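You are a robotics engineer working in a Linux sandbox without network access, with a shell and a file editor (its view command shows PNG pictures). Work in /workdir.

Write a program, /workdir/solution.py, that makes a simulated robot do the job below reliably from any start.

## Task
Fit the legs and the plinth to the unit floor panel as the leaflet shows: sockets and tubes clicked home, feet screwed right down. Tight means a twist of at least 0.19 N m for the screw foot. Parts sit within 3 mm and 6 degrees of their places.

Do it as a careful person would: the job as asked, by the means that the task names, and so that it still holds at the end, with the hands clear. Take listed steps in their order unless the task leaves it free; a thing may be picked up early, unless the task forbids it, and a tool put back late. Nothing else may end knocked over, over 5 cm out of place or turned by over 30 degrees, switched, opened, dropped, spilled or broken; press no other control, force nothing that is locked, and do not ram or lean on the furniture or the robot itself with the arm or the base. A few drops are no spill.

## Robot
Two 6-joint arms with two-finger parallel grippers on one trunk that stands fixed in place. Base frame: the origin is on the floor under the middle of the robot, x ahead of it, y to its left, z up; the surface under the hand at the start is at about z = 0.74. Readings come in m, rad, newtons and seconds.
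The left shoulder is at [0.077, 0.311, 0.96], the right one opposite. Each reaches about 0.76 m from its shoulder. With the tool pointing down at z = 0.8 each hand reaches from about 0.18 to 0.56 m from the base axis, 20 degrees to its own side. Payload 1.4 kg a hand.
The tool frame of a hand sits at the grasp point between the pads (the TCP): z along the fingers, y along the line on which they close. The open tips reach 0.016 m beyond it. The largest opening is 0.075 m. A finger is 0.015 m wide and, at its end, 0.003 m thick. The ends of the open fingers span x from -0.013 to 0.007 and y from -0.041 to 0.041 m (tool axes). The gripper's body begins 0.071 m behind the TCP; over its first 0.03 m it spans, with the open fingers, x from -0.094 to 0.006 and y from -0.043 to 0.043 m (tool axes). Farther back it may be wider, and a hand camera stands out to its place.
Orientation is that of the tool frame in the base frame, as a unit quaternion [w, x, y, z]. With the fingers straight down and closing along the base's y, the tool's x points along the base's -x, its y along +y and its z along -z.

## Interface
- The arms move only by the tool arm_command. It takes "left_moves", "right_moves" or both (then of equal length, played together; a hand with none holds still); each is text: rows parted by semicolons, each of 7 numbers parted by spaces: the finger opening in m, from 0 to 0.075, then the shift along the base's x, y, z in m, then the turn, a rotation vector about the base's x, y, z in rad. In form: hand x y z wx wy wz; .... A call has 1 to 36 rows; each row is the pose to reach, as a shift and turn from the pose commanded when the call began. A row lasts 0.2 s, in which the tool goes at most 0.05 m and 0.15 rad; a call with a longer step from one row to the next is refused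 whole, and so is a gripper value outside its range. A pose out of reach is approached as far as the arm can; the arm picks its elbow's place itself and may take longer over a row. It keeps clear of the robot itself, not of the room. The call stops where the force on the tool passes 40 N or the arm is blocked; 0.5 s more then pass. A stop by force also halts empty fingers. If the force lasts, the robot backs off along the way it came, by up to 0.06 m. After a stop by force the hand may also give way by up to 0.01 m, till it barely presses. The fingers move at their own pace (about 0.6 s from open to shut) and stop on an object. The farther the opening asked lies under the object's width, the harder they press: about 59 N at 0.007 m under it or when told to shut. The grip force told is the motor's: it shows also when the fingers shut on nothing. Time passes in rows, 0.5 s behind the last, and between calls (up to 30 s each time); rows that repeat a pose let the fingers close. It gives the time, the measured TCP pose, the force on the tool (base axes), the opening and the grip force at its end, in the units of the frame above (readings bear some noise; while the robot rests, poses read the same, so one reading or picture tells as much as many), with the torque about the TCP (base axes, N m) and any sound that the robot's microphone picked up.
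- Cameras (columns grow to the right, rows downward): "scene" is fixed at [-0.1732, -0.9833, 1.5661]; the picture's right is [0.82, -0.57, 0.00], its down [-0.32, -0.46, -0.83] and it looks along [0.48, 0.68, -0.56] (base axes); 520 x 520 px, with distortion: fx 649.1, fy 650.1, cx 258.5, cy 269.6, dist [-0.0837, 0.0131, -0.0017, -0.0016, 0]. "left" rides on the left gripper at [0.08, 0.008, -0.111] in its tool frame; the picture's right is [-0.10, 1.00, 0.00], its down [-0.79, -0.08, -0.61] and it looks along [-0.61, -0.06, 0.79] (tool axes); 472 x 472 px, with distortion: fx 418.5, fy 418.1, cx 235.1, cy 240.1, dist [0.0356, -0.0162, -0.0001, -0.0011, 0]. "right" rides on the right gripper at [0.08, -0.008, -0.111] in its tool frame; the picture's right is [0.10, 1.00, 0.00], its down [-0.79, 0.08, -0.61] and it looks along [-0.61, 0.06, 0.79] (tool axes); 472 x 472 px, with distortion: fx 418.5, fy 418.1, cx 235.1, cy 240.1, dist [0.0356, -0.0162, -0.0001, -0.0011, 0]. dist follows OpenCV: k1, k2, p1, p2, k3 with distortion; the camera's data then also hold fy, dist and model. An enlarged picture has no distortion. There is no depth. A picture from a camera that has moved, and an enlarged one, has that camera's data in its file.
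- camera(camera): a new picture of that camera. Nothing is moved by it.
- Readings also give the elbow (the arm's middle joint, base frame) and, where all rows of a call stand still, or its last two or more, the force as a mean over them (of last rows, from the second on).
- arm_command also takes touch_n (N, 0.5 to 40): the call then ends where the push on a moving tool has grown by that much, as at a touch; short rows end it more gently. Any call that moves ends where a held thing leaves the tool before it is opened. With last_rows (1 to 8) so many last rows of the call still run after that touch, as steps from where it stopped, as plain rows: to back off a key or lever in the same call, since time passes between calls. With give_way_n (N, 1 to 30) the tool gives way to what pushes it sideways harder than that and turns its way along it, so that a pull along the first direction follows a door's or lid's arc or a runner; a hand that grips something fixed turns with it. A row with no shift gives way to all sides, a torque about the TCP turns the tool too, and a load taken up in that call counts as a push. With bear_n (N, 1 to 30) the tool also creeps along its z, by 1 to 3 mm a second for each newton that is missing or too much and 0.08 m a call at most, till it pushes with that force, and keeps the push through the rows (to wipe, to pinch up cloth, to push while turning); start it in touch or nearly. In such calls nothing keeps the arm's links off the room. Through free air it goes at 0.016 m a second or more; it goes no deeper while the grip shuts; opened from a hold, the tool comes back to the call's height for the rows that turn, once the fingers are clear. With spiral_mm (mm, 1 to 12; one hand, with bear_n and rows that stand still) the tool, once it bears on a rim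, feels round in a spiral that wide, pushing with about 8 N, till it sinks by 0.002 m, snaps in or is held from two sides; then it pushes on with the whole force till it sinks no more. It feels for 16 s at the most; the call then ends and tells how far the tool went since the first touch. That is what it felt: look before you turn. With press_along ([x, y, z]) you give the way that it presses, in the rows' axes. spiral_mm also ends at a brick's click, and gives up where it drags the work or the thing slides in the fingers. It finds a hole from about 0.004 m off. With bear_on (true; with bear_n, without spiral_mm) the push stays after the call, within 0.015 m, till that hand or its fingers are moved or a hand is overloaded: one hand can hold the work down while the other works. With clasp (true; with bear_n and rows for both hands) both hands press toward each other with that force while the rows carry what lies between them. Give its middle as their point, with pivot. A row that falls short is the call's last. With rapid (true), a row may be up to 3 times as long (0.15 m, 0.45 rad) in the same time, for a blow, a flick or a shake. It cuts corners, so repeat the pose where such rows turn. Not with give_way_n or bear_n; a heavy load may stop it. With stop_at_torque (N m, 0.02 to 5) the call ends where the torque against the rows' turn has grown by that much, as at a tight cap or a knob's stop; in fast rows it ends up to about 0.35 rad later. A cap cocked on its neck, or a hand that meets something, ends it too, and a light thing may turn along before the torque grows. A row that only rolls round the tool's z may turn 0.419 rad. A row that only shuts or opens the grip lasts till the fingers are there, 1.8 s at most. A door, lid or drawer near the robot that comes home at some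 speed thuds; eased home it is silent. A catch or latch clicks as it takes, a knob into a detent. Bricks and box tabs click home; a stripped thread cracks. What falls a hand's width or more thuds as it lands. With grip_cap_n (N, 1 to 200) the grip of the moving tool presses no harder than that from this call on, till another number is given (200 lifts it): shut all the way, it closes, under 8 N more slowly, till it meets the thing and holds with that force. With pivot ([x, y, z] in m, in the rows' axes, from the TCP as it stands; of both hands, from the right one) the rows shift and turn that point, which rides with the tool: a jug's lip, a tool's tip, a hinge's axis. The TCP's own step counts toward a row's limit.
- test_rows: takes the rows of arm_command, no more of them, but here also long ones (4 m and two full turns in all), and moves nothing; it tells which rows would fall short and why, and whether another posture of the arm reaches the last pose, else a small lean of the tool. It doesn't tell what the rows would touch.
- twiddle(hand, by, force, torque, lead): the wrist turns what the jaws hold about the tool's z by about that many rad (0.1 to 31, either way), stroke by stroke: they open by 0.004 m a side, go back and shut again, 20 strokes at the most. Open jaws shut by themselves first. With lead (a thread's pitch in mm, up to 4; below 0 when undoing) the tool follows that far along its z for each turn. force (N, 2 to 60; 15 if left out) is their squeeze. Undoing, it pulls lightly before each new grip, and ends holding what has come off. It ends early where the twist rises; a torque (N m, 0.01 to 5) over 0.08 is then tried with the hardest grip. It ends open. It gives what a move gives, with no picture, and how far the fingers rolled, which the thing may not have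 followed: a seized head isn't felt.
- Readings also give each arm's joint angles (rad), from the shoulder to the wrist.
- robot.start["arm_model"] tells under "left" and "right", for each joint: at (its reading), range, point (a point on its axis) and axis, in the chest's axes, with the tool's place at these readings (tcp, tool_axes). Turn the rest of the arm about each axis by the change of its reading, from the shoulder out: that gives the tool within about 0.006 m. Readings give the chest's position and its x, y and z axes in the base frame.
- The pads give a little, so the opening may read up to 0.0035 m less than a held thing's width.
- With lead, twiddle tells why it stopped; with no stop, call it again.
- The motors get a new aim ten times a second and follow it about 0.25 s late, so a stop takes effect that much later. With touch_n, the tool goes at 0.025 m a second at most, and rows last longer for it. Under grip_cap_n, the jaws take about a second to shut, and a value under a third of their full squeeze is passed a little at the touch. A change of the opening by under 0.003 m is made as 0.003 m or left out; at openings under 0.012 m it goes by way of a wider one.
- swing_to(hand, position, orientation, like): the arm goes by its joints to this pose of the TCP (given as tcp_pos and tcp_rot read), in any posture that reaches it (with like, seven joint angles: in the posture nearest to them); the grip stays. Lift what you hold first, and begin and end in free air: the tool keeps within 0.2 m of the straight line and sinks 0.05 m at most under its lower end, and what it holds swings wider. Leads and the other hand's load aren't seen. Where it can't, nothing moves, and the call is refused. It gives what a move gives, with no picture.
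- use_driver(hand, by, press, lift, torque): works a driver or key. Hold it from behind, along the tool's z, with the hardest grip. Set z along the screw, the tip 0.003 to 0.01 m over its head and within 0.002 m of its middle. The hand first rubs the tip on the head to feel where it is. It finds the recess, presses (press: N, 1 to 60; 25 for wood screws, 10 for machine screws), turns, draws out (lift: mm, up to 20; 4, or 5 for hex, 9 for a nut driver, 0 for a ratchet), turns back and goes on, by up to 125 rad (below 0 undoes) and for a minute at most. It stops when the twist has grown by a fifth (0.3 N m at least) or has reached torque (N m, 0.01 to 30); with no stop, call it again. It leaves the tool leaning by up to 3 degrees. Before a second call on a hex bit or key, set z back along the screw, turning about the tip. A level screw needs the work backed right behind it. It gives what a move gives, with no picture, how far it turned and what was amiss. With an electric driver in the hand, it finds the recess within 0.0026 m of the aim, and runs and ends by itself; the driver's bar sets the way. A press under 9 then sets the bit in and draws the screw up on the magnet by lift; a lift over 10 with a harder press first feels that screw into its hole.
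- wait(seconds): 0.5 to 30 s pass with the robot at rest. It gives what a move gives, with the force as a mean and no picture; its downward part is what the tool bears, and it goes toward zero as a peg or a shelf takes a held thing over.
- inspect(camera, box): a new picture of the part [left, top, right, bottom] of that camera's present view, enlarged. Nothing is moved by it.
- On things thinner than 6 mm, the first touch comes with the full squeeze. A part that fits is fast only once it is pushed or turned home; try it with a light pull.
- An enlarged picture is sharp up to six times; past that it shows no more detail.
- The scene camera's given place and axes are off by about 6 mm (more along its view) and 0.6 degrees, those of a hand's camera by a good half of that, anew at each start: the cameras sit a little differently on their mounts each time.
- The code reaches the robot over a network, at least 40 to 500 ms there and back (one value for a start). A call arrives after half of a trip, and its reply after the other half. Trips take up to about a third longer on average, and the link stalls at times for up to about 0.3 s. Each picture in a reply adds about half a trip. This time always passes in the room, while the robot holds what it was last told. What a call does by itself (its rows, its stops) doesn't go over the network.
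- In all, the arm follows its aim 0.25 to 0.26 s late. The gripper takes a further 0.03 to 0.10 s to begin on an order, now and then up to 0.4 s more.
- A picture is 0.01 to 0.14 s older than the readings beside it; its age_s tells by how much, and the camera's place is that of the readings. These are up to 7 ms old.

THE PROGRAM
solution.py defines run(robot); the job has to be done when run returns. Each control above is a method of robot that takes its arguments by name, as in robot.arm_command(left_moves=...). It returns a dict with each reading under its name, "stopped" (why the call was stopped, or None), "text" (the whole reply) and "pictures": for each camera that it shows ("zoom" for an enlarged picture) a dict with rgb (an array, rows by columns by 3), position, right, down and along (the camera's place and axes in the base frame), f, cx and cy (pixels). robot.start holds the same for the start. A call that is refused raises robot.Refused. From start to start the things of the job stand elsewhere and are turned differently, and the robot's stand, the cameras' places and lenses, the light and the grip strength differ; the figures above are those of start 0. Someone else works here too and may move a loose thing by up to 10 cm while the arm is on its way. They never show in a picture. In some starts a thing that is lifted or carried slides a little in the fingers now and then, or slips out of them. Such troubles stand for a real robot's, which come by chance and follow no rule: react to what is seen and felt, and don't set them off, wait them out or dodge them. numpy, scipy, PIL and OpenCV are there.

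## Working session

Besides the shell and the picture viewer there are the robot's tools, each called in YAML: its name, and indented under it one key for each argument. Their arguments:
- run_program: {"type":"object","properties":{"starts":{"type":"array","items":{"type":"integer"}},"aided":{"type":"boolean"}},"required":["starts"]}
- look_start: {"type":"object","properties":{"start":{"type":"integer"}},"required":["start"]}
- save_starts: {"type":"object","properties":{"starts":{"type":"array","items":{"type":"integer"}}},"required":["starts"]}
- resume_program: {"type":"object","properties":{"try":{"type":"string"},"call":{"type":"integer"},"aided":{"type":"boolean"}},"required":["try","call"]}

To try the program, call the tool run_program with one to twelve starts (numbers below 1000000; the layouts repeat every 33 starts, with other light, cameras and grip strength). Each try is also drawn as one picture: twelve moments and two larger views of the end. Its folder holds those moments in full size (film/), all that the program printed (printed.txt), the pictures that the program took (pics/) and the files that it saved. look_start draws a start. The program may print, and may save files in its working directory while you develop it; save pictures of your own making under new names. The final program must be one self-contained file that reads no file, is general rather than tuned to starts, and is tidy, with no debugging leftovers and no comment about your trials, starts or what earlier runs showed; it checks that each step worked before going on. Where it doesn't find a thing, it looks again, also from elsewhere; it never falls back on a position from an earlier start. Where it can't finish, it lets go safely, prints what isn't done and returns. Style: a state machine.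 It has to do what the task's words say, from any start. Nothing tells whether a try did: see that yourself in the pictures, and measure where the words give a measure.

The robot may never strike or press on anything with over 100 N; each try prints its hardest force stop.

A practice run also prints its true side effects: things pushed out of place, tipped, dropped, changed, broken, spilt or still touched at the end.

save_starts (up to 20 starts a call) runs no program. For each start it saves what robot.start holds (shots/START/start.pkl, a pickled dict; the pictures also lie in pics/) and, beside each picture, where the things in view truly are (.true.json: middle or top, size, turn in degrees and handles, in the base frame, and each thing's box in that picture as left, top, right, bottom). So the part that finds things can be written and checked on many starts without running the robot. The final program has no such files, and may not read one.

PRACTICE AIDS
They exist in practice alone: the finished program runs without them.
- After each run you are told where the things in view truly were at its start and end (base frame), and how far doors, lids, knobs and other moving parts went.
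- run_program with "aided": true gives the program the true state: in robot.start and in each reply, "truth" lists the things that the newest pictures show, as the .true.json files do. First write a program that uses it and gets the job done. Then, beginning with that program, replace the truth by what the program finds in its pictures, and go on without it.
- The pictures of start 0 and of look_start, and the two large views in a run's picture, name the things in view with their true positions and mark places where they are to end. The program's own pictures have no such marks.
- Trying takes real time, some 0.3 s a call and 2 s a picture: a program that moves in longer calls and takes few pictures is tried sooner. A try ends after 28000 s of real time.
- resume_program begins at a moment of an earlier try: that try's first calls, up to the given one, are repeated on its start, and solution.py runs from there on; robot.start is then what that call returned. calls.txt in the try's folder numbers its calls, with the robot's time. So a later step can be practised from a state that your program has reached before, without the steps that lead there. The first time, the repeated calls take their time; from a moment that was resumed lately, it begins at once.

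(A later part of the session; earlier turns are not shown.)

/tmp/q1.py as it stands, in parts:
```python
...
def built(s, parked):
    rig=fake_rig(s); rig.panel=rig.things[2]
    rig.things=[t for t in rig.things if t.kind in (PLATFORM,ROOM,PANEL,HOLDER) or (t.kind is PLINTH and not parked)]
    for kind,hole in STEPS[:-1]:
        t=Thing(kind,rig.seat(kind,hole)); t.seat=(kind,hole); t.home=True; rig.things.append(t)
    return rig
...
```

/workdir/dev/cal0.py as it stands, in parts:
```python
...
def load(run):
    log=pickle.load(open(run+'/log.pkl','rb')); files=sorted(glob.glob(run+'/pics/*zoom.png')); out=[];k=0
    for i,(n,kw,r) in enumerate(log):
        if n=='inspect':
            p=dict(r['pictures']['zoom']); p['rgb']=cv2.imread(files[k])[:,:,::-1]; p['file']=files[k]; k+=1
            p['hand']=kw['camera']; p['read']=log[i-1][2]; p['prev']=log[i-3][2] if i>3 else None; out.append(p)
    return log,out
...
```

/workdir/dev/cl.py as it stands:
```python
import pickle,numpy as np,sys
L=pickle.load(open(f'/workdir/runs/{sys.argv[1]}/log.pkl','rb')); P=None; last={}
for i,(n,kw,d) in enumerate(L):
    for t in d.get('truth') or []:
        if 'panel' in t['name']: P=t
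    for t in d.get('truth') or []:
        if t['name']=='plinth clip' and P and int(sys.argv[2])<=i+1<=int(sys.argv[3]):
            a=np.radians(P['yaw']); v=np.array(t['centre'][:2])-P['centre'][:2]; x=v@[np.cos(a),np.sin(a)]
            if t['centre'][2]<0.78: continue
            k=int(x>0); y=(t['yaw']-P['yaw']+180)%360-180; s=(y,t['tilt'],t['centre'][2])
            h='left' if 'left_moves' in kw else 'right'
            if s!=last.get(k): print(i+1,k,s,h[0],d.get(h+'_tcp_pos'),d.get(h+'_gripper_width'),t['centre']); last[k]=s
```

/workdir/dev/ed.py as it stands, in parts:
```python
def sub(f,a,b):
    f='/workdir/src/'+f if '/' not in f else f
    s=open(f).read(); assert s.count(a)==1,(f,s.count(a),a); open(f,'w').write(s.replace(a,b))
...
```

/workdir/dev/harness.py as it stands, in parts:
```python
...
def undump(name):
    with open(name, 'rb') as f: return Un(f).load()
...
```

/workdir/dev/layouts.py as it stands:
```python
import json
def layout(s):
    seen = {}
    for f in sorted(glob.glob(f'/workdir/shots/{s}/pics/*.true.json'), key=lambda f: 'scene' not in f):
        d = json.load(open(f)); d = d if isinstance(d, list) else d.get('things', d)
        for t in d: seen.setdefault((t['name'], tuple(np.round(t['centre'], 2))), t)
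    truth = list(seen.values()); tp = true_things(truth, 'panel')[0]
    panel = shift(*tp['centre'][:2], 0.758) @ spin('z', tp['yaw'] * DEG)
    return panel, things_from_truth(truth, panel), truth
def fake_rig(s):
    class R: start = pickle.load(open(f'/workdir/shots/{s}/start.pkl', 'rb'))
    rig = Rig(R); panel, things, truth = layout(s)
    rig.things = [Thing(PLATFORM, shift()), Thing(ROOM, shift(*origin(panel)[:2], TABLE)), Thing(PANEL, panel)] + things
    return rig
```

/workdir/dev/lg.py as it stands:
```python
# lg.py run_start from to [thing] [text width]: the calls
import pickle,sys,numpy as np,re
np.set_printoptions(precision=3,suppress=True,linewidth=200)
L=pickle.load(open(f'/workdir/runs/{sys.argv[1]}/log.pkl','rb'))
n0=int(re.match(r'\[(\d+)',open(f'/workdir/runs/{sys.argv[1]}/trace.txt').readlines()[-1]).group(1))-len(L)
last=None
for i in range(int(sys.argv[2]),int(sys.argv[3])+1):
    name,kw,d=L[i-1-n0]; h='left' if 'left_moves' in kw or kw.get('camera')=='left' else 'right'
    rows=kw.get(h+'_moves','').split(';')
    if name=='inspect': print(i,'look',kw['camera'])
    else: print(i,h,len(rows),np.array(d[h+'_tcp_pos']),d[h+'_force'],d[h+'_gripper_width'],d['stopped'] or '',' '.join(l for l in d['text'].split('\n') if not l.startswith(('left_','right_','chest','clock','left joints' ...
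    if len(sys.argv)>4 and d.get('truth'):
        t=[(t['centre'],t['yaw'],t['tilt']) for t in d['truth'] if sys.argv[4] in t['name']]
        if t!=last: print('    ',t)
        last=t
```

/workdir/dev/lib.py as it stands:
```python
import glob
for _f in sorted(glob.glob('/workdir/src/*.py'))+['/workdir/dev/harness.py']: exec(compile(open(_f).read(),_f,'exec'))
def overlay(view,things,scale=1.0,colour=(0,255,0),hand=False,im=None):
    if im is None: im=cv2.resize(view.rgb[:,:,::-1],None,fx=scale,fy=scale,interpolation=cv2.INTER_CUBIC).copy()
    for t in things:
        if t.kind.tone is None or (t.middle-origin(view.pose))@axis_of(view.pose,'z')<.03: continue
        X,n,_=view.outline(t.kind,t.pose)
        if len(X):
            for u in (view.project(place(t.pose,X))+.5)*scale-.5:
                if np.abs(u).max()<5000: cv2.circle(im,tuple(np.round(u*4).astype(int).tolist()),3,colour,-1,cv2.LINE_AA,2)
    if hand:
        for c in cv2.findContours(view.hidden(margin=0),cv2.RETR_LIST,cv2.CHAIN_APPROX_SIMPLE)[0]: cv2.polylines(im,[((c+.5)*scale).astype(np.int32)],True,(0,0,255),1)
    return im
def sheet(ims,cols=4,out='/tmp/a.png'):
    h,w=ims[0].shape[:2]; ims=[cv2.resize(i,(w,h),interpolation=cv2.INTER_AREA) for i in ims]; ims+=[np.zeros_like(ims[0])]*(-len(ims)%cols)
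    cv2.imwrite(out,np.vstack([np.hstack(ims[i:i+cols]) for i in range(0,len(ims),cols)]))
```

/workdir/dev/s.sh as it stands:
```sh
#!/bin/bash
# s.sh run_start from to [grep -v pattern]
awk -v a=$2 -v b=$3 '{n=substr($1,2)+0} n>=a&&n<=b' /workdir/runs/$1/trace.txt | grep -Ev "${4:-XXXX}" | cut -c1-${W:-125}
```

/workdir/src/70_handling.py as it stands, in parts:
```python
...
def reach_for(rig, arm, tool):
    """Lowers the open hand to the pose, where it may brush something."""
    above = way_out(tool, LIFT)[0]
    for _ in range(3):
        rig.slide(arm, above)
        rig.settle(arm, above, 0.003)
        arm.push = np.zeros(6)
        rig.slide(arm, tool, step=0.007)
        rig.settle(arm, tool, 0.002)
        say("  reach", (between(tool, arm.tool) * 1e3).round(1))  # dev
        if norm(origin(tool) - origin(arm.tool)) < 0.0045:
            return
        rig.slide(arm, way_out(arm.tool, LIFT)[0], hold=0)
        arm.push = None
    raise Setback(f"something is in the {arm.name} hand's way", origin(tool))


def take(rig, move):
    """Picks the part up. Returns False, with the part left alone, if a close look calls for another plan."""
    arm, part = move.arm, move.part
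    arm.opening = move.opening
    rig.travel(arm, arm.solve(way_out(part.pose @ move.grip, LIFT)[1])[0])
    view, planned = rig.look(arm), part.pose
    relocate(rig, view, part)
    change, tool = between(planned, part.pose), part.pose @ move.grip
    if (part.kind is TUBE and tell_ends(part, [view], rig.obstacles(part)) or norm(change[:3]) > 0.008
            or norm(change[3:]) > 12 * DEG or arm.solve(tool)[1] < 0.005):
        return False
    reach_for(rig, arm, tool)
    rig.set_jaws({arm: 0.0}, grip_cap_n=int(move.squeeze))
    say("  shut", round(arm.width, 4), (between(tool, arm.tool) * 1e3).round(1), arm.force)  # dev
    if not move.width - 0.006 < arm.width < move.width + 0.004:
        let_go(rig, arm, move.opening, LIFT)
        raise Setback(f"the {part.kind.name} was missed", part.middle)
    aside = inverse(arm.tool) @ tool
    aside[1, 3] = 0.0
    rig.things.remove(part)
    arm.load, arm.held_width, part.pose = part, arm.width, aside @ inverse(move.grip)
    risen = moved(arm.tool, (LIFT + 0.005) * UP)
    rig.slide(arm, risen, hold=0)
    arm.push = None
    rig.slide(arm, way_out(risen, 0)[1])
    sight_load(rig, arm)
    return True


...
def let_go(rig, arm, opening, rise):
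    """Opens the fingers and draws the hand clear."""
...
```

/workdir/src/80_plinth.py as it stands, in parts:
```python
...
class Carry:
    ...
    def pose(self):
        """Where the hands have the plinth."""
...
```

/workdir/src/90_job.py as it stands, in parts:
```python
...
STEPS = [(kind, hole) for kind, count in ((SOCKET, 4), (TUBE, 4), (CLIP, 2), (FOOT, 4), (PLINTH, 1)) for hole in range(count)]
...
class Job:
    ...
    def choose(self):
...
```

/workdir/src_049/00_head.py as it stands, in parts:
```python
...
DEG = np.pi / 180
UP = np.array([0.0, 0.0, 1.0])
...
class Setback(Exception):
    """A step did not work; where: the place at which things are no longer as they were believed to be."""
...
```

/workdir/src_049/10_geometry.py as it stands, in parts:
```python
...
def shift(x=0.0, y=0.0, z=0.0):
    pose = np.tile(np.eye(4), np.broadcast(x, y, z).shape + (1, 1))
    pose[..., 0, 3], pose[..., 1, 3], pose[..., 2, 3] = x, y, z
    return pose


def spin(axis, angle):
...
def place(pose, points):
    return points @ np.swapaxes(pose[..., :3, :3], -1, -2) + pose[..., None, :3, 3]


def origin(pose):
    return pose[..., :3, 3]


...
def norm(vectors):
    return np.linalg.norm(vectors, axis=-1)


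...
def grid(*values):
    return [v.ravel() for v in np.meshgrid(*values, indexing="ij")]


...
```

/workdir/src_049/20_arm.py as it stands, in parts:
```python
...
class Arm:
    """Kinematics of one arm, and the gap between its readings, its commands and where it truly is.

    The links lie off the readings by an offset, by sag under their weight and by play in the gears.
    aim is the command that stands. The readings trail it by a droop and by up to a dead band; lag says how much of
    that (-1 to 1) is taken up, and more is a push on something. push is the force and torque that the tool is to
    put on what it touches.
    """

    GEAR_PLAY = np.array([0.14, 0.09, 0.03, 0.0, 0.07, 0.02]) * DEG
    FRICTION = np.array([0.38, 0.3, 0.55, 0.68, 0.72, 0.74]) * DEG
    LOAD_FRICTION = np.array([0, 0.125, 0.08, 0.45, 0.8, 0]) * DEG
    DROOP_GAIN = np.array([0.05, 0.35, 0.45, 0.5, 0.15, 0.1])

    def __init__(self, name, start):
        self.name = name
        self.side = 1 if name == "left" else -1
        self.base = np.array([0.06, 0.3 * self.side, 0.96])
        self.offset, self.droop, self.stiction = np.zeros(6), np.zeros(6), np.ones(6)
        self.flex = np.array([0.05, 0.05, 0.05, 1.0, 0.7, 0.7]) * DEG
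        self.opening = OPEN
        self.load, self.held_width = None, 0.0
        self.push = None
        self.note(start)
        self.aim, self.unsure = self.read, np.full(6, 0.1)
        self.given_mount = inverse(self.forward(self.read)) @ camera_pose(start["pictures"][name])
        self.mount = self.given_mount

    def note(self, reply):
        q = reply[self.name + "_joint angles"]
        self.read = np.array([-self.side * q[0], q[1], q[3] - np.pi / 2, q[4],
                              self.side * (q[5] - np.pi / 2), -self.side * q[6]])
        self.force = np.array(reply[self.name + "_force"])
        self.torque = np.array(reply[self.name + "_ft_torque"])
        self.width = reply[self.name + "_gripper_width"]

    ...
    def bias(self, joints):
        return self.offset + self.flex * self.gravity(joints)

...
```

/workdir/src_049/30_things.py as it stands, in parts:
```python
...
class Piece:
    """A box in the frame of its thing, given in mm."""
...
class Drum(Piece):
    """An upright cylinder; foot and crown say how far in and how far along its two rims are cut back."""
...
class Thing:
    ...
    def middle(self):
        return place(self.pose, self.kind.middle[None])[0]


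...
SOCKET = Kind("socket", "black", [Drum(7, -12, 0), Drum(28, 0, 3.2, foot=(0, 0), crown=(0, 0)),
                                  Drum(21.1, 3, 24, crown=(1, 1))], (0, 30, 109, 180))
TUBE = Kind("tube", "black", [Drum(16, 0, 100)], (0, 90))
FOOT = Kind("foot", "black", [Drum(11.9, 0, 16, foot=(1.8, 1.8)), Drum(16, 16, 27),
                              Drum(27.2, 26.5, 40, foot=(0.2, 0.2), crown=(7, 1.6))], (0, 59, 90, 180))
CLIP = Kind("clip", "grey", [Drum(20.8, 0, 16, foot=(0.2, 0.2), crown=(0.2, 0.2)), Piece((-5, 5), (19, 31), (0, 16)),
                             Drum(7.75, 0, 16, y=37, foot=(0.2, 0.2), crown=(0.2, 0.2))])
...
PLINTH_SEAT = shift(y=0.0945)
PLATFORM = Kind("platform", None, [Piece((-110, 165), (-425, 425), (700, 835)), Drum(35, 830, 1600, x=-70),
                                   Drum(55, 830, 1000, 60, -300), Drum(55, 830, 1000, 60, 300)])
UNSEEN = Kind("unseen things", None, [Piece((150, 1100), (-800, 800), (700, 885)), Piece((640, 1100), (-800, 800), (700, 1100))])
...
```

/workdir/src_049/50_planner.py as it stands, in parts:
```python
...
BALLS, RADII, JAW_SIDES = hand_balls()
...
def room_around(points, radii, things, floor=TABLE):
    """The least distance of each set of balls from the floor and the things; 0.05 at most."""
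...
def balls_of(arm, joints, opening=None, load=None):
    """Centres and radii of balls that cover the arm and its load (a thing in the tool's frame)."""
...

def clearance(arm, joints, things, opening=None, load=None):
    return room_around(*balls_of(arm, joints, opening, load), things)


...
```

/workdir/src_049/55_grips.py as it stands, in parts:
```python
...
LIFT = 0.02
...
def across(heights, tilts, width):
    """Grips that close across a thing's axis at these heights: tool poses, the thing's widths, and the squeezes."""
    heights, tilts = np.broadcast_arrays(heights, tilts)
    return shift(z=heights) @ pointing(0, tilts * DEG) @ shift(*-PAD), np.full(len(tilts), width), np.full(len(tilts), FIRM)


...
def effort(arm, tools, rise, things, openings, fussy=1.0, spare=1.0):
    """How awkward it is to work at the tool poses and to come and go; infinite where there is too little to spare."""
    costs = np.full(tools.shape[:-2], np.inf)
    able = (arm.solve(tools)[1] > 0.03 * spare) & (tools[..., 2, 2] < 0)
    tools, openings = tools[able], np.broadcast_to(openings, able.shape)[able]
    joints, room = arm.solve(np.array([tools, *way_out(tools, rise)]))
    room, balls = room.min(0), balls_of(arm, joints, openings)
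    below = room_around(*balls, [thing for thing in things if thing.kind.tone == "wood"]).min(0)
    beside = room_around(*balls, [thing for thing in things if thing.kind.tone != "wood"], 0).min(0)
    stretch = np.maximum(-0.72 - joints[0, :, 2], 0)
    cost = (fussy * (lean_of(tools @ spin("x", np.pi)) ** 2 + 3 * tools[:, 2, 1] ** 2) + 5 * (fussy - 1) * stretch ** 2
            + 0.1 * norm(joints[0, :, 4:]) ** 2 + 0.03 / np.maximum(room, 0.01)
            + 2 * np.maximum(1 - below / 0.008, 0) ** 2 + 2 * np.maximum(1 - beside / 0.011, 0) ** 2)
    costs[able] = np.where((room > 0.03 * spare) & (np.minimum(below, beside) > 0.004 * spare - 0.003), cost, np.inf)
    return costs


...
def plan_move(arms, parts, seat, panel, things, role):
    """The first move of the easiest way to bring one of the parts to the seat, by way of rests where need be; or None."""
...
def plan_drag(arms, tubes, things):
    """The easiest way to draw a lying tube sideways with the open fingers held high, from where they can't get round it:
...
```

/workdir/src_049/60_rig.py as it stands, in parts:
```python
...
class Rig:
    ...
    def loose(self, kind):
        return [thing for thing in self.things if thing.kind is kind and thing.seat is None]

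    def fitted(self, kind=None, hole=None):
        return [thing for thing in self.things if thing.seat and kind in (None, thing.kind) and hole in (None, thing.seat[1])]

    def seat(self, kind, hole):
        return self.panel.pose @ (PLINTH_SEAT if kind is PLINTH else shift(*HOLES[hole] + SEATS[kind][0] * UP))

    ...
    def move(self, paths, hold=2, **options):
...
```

View /tmp/a.png

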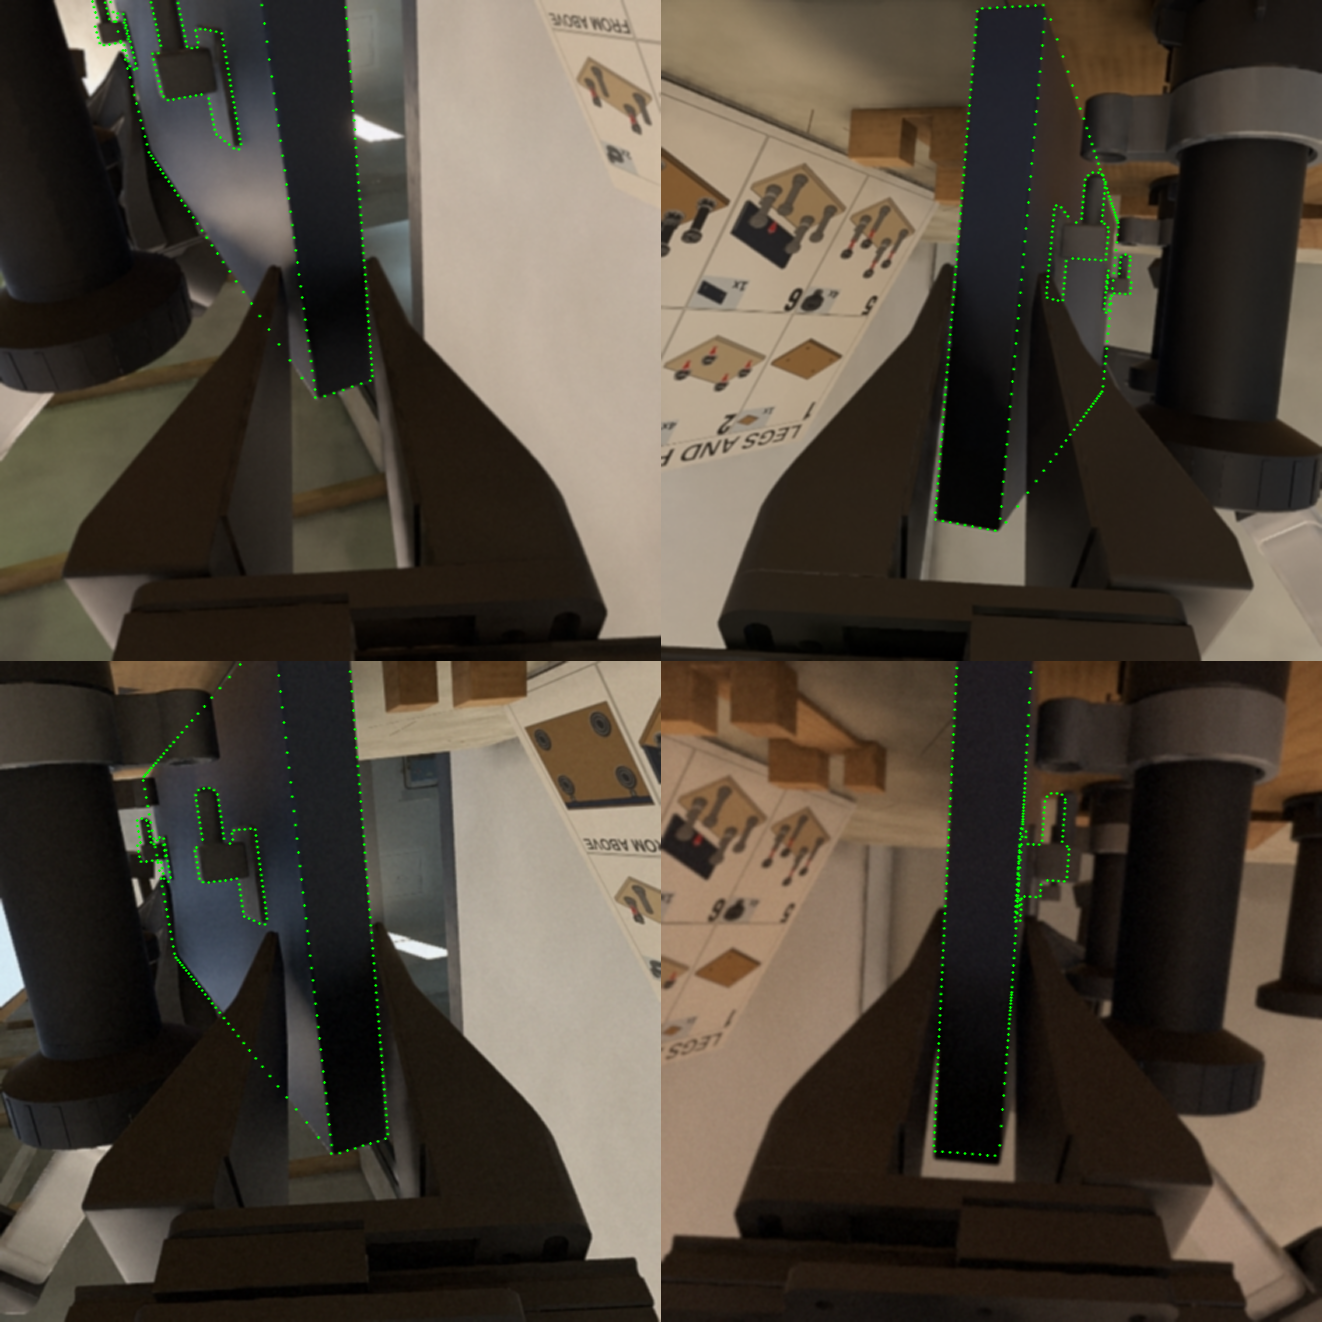

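```bash
cd /workdir; W=160 dev/s.sh 049_start39 829 843 'leg [01]|board'; python3 dev/cl.py 049_start39 800 845 | cut -c1-100; python3 dev/lg.py 049_start39 837 842 navy 0 | cut -c1-120
```

```text
[829 1802s]   settle [ -0.4   0.7   2.2   5.6 -10.7  -1.6] [0.0199, 0.0237]
[831 1802s]   slid? [ 12.   1.  -0. -10.  -3. -77.] 127 0.7300 near 82 0.5100
[831 1802s]   eyes [-0.2  8.8 -2.3 -5.4 -0.5] [1.7 0.6 1.1 0.5 0.9] pins off [[0.0, 12.7, 17.7], [-1.1, 18.8, 14.8]]
[832 1802s]   TRUE short navy plinth [ 2.1 12.  31. ] yaw 0 tilt 1 panel [0.436, 0.006] -98.0000
[833 1807s]   settle [  3.5   3.7   3.5  24.2 -22.7 -12.2] [0.0191, 0.0239]
[834 1808s]   settle [-1.3 -1.4 -1.2 -7.  -7.2  3.8] [0.0191, 0.0237]
[836 1808s]   eyes [-0.1  4.8 -1.5 -5.  -0.3] [1.7 0.5 0.7 0.5 0.7] pins off [[0.4, 2.7, 4.8], [-0.9, 0.8, 4.4]]
[837 1808s]   TRUE short navy plinth [ 3. -2. 20.] yaw -2 tilt 1 panel [0.436, 0.006] -98.0000
[838 1811s]   settle [ -1.7  -3.8  -2.9 -23.1   1.9   7.3] [0.0192, 0.0234]
[839 1813s]   settle [-1.9 -0.9  0.1 -4.1  2.5  4.3] [0.019, 0.0233]
[840 1814s]   settle [-0.5  2.1  1.6 -0.8  1.5  5.4] [0.019, 0.0234]
[842 1818s]   peck 0 [0. 0.] [[0.5, -1.1, -14.1], [-0.8, -3.7, -15.8]] [ True  True]
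800 0 (0.0, 0, 0.79) r None None [0.51, 0.101, 0.79]
800 1 (-1.0, 0, 0.79) r None None [0.479, -0.107, 0.79]
834 1 (-6.0, 0, 0.79) l [0.5547, 0.1317, 0.8561] 0.0237 [0.479, -0.107, 0.79]
838 1 (-16.0, 0, 0.79) l [0.5495, 0.1312, 0.8529] 0.0234 [0.478, -0.11, 0.79]
841 1 (-18.0, 1, 0.79) l [0.5521, 0.1343, 0.8569] 0.0235 [0.478, -0.11, 0.79]
842 0 (-1.0, 5, 0.791) l [0.5521, 0.1326, 0.8363] 0.0237 [0.51, 0.101, 0.791]
842 1 (-29.0, 0, 0.79) l [0.5521, 0.1326, 0.8363] 0.0237 [0.477, -0.112, 0.79]
845 0 (-3.0, 3, 0.791) l [0.5526, 0.133, 0.8391] 0.0235 [0.51, 0.101, 0.791]
837 look left
     [([0.528, -0.01, 0.838], -100.0, 1)]
838 left 3 [0.549 0.131 0.853] [7.3, 1.2, -4.6] 0.0234  
     [([0.525, -0.012, 0.837], -99.0, 2)]
839 left 3 [0.551 0.134 0.859] [0.1, 0.3, -6.4] 0.0233  
     [([0.526, -0.01, 0.84], -99.0, 1)]
840 left 3 [0.552 0.137 0.859] [-7.2, 0.1, -1.0] 0.0234  
     [([0.526, -0.008, 0.841], -99.0, 1)]
841 left 3 [0.552 0.134 0.857] [-7.1, 1.7, -1.2] 0.0235  
     [([0.527, -0.008, 0.839], -99.0, 1)]
842 left 7 [0.552 0.133 0.836] [2.3, 1.6, 1.0] 0.0237  
     [([0.525, -0.009, 0.818], -100.0, 0)]
```

```bash
cd /workdir; python3 - <<'E'
exec(open('dev/ed.py').read())
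sub('30_things.py','''Piece((-110, 165), (-425, 425), (700, 835)), Drum(35, 830, 1600, x=-70),
                                   Drum(55, 830, 1000, 60, -300), Drum(55, 830, 1000, 60, 300)])''','''Piece((-110, 165), (-430, 430), (700, 835)), Drum(35, 830, 1600, x=-70),
                                   Drum(55, 830, 1010, 60, -300), Drum(55, 830, 1010, 60, 300)])''')
sub('50_planner.py','''def clearance(arm, joints, things, opening=None, load=None):
    return room_around(*balls_of(arm, joints, opening, load), things)
''','''def body_room(arm, joints, opening):
    """How far the arm's readings keep from the zone around the robot's body into which it won't be sent."""
    points, radii = balls_of(arm, joints - arm.bias(joints), opening)
    return room_around(points, radii + 0.021, [Thing(PLATFORM, shift())], 0)


def clearance(arm, joints, things, opening=None, load=None):
    return np.minimum(room_around(*balls_of(arm, joints, opening, load), things), body_room(arm, joints, opening))
''')
sub('55_grips.py','''    beside = room_around(*balls, [thing for thing in things if thing.kind.tone != "wood"], 0).min(0)
''','''    beside = np.minimum(room_around(*balls, [thing for thing in things if thing.kind.tone != "wood"], 0),
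                        body_room(arm, joints, openings)).min(0)
''')
sub('55_grips.py','''    costs[able] = np.where(''','''    for failed in arm.failures:
        cost += 3 * np.exp(-(norm(origin(tools - failed)) / 0.04) ** 2 - 2 * np.sum((tools - failed)[:, :3, :3] ** 2, (1, 2)))
    costs[able] = np.where(''')
sub('20_arm.py','''        self.push = None
        self.note(start)''','''        self.push, self.failures = None, []
        self.note(start)''')
sub('20_arm.py','''    put on what it touches.
''','''    put on what it touches. failures are the tool poses at which a grip came to nothing.
''')
sub('70_handling.py','''    raise Setback(f"something is in the {arm.name} hand's way"''','''    arm.failures.append(tool)
    raise Setback(f"something is in the {arm.name} hand's way"''')
sub('70_handling.py','''        let_go(rig, arm, move.opening, LIFT)
        raise Setback(f"the {part.kind.name} was missed"''','''        let_go(rig, arm, move.opening, LIFT)
        arm.failures.append(tool)
        raise Setback(f"the {part.kind.name} was missed"''')
E
grep -l plan_move dev/*.py; cat dev/reach.py | head -40; W=150 dev/s.sh 049_start40 560 1000 'stroke|check|panel|sight|peck|hover|in hand' | grep -B4 -A3 SETBACK | head -70
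```

```text
dev/ff.py
dev/p.py
dev/t1.py
dev/x40.py
from base import *; from kin import *
def maxx(h,f):
    best=None
    for x in np.arange(.3,.85,.005):
        p,R=f(x)
        if ok(h,p,R,.008): best=x
    return best
print('plinth top grip, right arm; rows: y ; cols beta 0,15,30,45,60,75')
for pitch in (0,10,20):
  for cam in (1,-1):
    for y in (-.2,-.1,0,.1):
        row=[]
        for b in (0,15,30,45,60,75):
            z=np.array([0,np.sin(np.radians(b)),-np.cos(np.radians(b))]); yy=np.array([cam*1.,0,0]); R=Ry(-np.radians(pitch))@np.c_[np.cross(yy,z),yy,z]
            row.append(maxx('right',lambda x:(np.array([x,y,.865]),R)))
        print('pitch',pitch,'camera','up' if np.cross(yy,z)[2]>0 else 'down',y,[None if r is None else round(float(r),3) for r in row])
print('radial reach by tilt (roll 0 / roll 90)')
for z in (.76,.82,.89,.95):
    print(z,[(t,round(maxx('right',lambda x:(np.array([x,-.3,z]),tool(0,t)))-.06,3),round(maxx('right',lambda x:(np.array([x,-.3,z]),tool(0,t,90)))-.06,3)) for t in(0,10,20,30,45,60)])
[715 1547s]   relocate foot [ 3. -1.  1.  6. -0. -0.] 102 0.9900
[723 1559s]   reach [  5.    2.6  10.8  30.2 -25.1   4.6]
[729 1568s]   reach [  5.3   3.6  10.3  35.2 -21.9   6.2]
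[736 1578s]   reach [  5.2   4.8  10.7  35.3 -23.2   8.5]
[737 1580s] SETBACK take something is in the right hand's way 
[775 1653s]   former [('foot', np.float64(0.16))]
[775 1653s] survey 15 0 missing [('foot', 0)]
[775 1653s] MOVE foot 2 right [ 0.6  -0.25  0.76] 0 tilt 20 final 1.0000
--
[780 1667s]   relocate foot [ 6. -2.  1.  5. -1. -0.] 101 1.0000
[787 1678s]   reach [  6.1   3.3   9.2  25.8 -25.4   6. ]
[796 1691s]   reach [  6.    2.6   7.8  32.5 -27.2   3.9]
[804 1702s]   reach [  6.2   2.5   8.4  21.8 -27.7   4.7]
[805 1703s] SETBACK take something is in the right hand's way 
[849 1784s]   former [('foot', np.float64(0.28))]
[849 1784s] survey 18 0 missing [('foot', 0)]
[849 1784s] MOVE foot 2 right [ 0.6  -0.25  0.76] 0 tilt 20 final 1.0000
--
[854 1797s]   relocate foot [ 5. -2.  1.  1. -0. -0.] 101 0.9900
[859 1805s]   reach [  6.    4.8   7.4  34.5 -25.1   7.3]
[868 1818s]   reach [  4.2   2.3   6.3  13.8 -18.5   4.1]
[875 1828s]   reach [  4.    2.8   5.7  23.5 -17.9   4.1]
[876 1829s] SETBACK take something is in the right hand's way 
[916 1901s]   former [('foot', np.float64(0.26))]
[916 1901s] survey 16 0 missing [('foot', 0)]
[916 1901s] MOVE foot 2 right [ 0.6  -0.25  0.76] 0 tilt 20 final 1.0000
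--
[921 1915s]   relocate foot [ 5. -0.  1.  1. -2. -0.] 101 0.9800
[926 1923s]   reach [  8.1   2.4   8.5  15.3 -31.1   3.4]
[935 1935s]   reach [  4.8   0.9   4.8  13.9 -18.6  -1.2]
[944 1948s]   reach [  7.8   2.3   5.8  21.8 -32.8   3. ]
[945 1949s] SETBACK take something is in the right hand's way 
[989 2035s]   former [('foot', np.float64(0.28))]
[989 2035s] survey 18 0 missing [('foot', 0)]
[989 2035s] MOVE foot 2 right [ 0.6  -0.25  0.76] 0 tilt 20 final 1.0000
```

```bash
cd /workdir; python3 dev/lg.py 049_start40 714 724 x 0 | grep -v '\[\]' | cut -c1-120; python3 - <<'E'
exec(open('/workdir/dev/lib.py').read())
ims=[]
for f in glob.glob('runs/049_start40/v_0715_*')+glob.glob('runs/049_start40/v_0780_*'):
    v,t=undump(f); job=undump(sorted(glob.glob('runs/049_start40/ck_07[0-7]*choose.pkl'))[0])[0]; ims.append(overlay(v,job.rig.things,1.4))
sheet(ims,2)
print([(t.kind.name,t.middle.round(3)) for t in job.rig.things if norm(t.middle-(0.6,-0.25,0.76))<0.25])
L=pickle.load(open('runs/049_start40/log.pkl','rb'))
print([(t['name'],t['centre'],t['yaw']) for t in L[714][2]['truth']])
E
```

```text
714 right 11 [ 0.63  -0.235  0.847] [-12.9, -0.2, -1.1] 0.075  
715 look right
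716 right 6 [ 0.645 -0.232  0.814] [-4.2, 0.3, 1.1] 0.075  
717 right 3 [ 0.638 -0.233  0.81 ] [12.9, 1.5, -1.1] 0.075  
718 right 3 [ 0.642 -0.234  0.821] [-2.4, -0.5, -3.1] 0.075  
719 right 3 [ 0.638 -0.233  0.81 ] [12.4, 1.3, -1.2] 0.075  
720 right 6 [ 0.646 -0.231  0.805] [0.8, -0.3, 5.9] 0.075  
721 right 3 [ 0.645 -0.229  0.804] [-7.6, -2.3, 7.0] 0.075  
722 right 3 [ 0.645 -0.228  0.804] [-1.1, -1.7, 7.5] 0.075  
723 right 3 [ 0.645 -0.229  0.803] [-1.1, -2.8, 7.1] 0.075  
724 right 3 [ 0.642 -0.226  0.819] [0.5, -0.4, -3.4] 0.075  
[('stand', array([ 0.618, -0.026,  0.757])), ('holder', array([ 0.458, -0.261,  0.751])), ('plinth', array([ 0.628, -0.026,  0.801])), ('foot', array([ 0.61 , -0.246,  0.752])), ('socket', array([ 0.483, -0.128,  0.764])), ('tube', array([ 0.483, -0.128,  0.813])), ('clip', array([ 0.495, -0.128,  0.79 ])), ('foot', array([ 0.483, -0.128,  0.867]))]
[('unit floor panel', [0.449, -0.009, 0.749], -88.0), ('plinth clip', [0.513, -0.111, 0.79], -89.0), ('short navy plinth', [0.641, -0.009, 0.805], -95.0), ('leg socket', [0.378, -0.116, 0.764], 25.0), ('leg tube', [0.5, -0.112, 0.813], 131.0), ('leg socket', [0.37, 0.093, 0.764], -47.0), ('leg tube', [0.378, -0.116, 0.813], 52.0), ('screw foot', [0.624, -0.225, 0.76], 21.0), ('leg socket', [0.492, 0.098, 0.764], -94.0), ('leg tube', [0.37, 0.093, 0.813], 151.0), ('screw foot', [0.646, 0.251, 0.76], 104.0), ('leg socket', [0.5, -0.112, 0.764], -66.0), ('leg tube', [0.492, 0.098, 0.813], -129.0), ('screw foot', [0.5, -0.112, 0.867], 44.0), ('leg parts holder', [0.478, -0.249, 0.751], -92.0), ('plinth holder', [0.654, -0.01, 0.754], -95.0)]
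```

View /tmp/a.png

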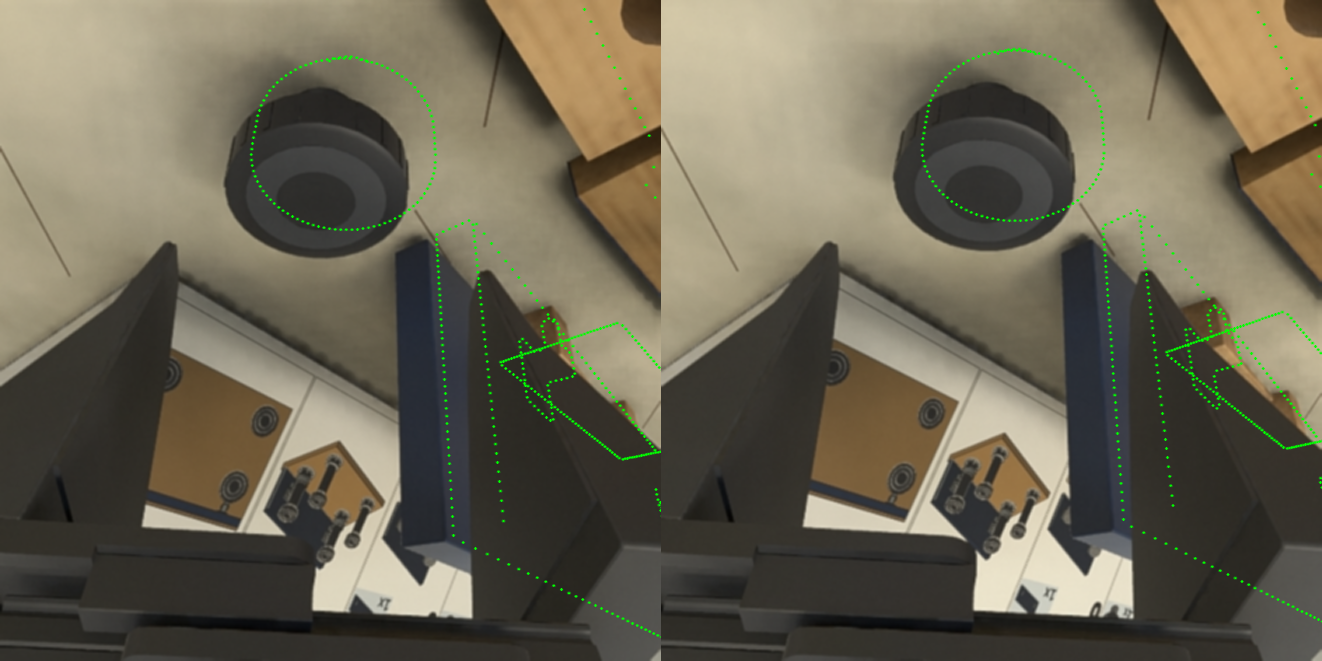

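```bash
cd /workdir; cat > dev/feas.py <<'E'
exec(open('/workdir/dev/lib.py').read()); exec(open('/workdir/dev/layouts.py').read())
for s in map(int,sys.argv[2:]):
    rig=fake_rig(s); rig.panel=rig.things[2]; out=[]
    for kind,hole in STEPS[:int(sys.argv[1])]:
        if not rig.loose(kind): out.append('?'); continue
        txt=kind.name[0]+':'
        for k in range(6):
            task=(rig.arms,rig.loose(kind),rig.seat(kind,hole),rig.panel.pose,rig.things)
            if min(t.middle[0] for t in rig.loose(kind))>0.33 and k==0: m=None; part=rig.loose(kind)[0]; txt='.'; break
            m=plan_move(*task,'source')
            if not m:
                d=plan_drag(rig.arms,rig.loose(kind),rig.things) if kind is TUBE else None
                m=plan_move(*task,'cramped source'); txt+='DRAG' if d else 'CRAMP'
            if not m: txt+='FAIL'+str([t.middle.round(2).tolist() for t in rig.loose(kind)]); part=rig.loose(kind)[0]; break
            part=m.part; txt+=f'{m.arm.name[0]}{m.cost:.0f}'
            if m.final: break
            part.pose=m.goal
        part.pose=rig.seat(kind,hole); part.seat=(kind,hole); out.append(txt)
    print(s,*out,flush=True)
E
(OMP_NUM_THREADS=1 python3 dev/feas.py 10 $(seq 0 2 32) > /tmp/f1.txt &  OMP_NUM_THREADS=1 python3 dev/feas.py 10 $(seq 1 2 32) > /tmp/f2.txt; wait); sort -n /tmp/f1.txt /tmp/f2.txt
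```

```text
0 . . . . . . . . . .
1 . . . . . . . . c:r3 c:l2r2
2 . . . . . . . . . .
3 . . . ? t:l2r1 t:r2r2r0 t:r2r2r0 t:l2l2r0 c:r3 c:l2r2
4 . . . . . . . . . .
5 . . . . t:r0 t:l2r0 t:l2r0 t:r4r0 c:r2 c:r3
6 . . . . t:l1 t:r2r0 . . c:l2 c:r2
7 . . . ? t:l2l0 t:r2r0 t:l2l0 t:r2r0 . .
8 . . . . . . . . . .
9 . . . . t:r1 t:r2r0 t:l2l0 t:r2r0 c:l3 .
10 . . . . t:l2l0 t:r2r0 t:r2l2l0 t:r2r2r0 . .
11 . . . . t:r0 t:r0 t:r2r0 t:l2r2r0 c:r2 .
12 . . . . . . . . . ?
13 . . . ? t:l1 t:r2r0 t:r2r0 . c:r2 c:r2
14 . . . . t:l0 t:l0 t:l2l0 t:l2l0 . .
15 . . . . t:l4 . . . . ?
16 . . . . t:r2 t:l2r0 t:l2l0 t:l2r0 . .
17 . . . . t:r2l1 t:l2r0 t:r2r0 t:l2r2r0 . ?
18 . . . . t:l2r0 t:r2r0 t:r2l0 t:r2l2r0 c:r2 .
19 . . . . . . . . . ?
20 . . . . t:l0 t:r2l0 t:r2r2l0 t:l3r2r0 c:l3 .
21 . . . . t:l2 t:r2r0 t:l2l0 t:l2r2r0 . ?
22 . . . . t:l2l0 t:l2r0 t:r3r0 t:r2r2r0 . ?
23 . . . . t:r2r1 . . . . .
24 . . . ? t:r2l0 t:l2l2l1 t:l2l2l0 t:r2r2r0 c:l2 .
25 . . . . t:r2r1 t:l3r0 t:l2l2l0 t:r2r3r0 c:l3 .
26 . . . . t:l2l0 t:r2r0 t:l2l2l0 t:r2r2r0 c:l2 c:r2
27 . . . ? . . . . . .
28 . . . . t:l2r1 t:l2r0 t:r4r0 t:r2r0 . .
29 . . . . . . . . . ?
30 . . . . t:r0 t:r2r0 t:r2r0 t:l2r2r0 c:r2 c:r2
31 . . . ? . . . . . .
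32 . . . . t:r0l0 t:l2r1 . . . .
```

```bash
cd /workdir; cat > /tmp/q3.py <<'E'
exec(open('/tmp/q1.py').read().split('yaws,tilts')[0])
for depth in (0,0.003):
 for opening in (0.06,0.068,0.075):
  hs,ts=grid([0.012,0.016,0.019],np.arange(20,71,2.5))
  G=(spin("z", np.arange(0, 360, 6) * DEG)[:, None] @ across(hs, ts, 0.042)[0]@shift(z=-depth))
  rig=built(2,0); clip=rig.fitted(CLIP,0)[0]; arm=rig.arms[1]
  T=clip.pose@G[15]; pts=place(T,BALLS+opening*np.outer(JAW_SIDES,(0,.5,0)))
  c={n:room_around(pts,RADII,th,0) for n,th in (('panel',[rig.panel]),('foot',rig.fitted(FOOT,0)),('ring',[clip]+rig.fitted(SOCKET,0)))}
  up=np.min([room_around(pts+r*UP,RADII,rig.fitted(FOOT,0),0) for r in np.arange(0,.12,.01)],0)
  m=np.min(list(c.values())+[up],0)
  for b in np.argsort(-m)[:2]: print(depth,opening,hs[b],ts[b],{n:round(v[b]*1e3,1) for n,v in c.items()},round(up[b]*1e3,1))
  if depth==0 and opening==0.06:
    for b in np.flatnonzero((hs==0.016)&(ts>=50)): print('    ',ts[b],{n:round(v[b]*1e3,1) for n,v in c.items()},round(up[b]*1e3,1))
E
python3 /tmp/q3.py | sed 's/np.float64//g'
```

```text
0 0.06 0.019 57.5 {'panel': (12.9), 'foot': (3.4), 'ring': (9.2)} 2.8
0 0.06 0.019 60.0 {'panel': (5.7), 'foot': (6.6), 'ring': (9.2)} 2.8
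     50.0 {'panel': (28.7), 'foot': (-5.7), 'ring': (9.2)} -5.7
     52.5 {'panel': (24.2), 'foot': (-3.6), 'ring': (9.2)} -3.6
     55.0 {'panel': (17.1), 'foot': (-0.8), 'ring': (9.2)} -0.8
     57.5 {'panel': (9.9), 'foot': (2.5), 'ring': (9.2)} 2.5
     60.0 {'panel': (2.7), 'foot': (6.0), 'ring': (9.2)} 2.8
     62.5 {'panel': (-4.4), 'foot': (8.8), 'ring': (9.3)} 2.8
     65.0 {'panel': (-11.5), 'foot': (10.8), 'ring': (9.3)} 2.8
     67.5 {'panel': (-18.5), 'foot': (13.3), 'ring': (9.3)} 2.8
     70.0 {'panel': (-25.4), 'foot': (16.2), 'ring': (9.3)} 2.8
0 0.068 0.019 60.0 {'panel': (5.7), 'foot': (6.6), 'ring': (13.2)} 6.6
0 0.068 0.019 57.5 {'panel': (12.9), 'foot': (3.4), 'ring': (13.2)} 3.4
0 0.075 0.019 60.0 {'panel': (5.7), 'foot': (6.6), 'ring': (16.7)} 6.6
0 0.075 0.019 57.5 {'panel': (12.9), 'foot': (3.4), 'ring': (16.7)} 3.4
0.003 0.06 0.012 57.5 {'panel': (7.7), 'foot': (4.4), 'ring': (9.2)} 2.8
0.003 0.06 0.016 57.5 {'panel': (11.7), 'foot': (5.3), 'ring': (9.2)} 2.8
0.003 0.068 0.019 60.0 {'panel': (7.4), 'foot': (9.5), 'ring': (13.2)} 6.8
0.003 0.068 0.019 57.5 {'panel': (14.7), 'foot': (6.4), 'ring': (13.2)} 6.4
0.003 0.075 0.019 60.0 {'panel': (7.4), 'foot': (9.5), 'ring': (16.7)} 9.5
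0.003 0.075 0.019 57.5 {'panel': (14.7), 'foot': (6.4), 'ring': (16.7)} 6.4
```

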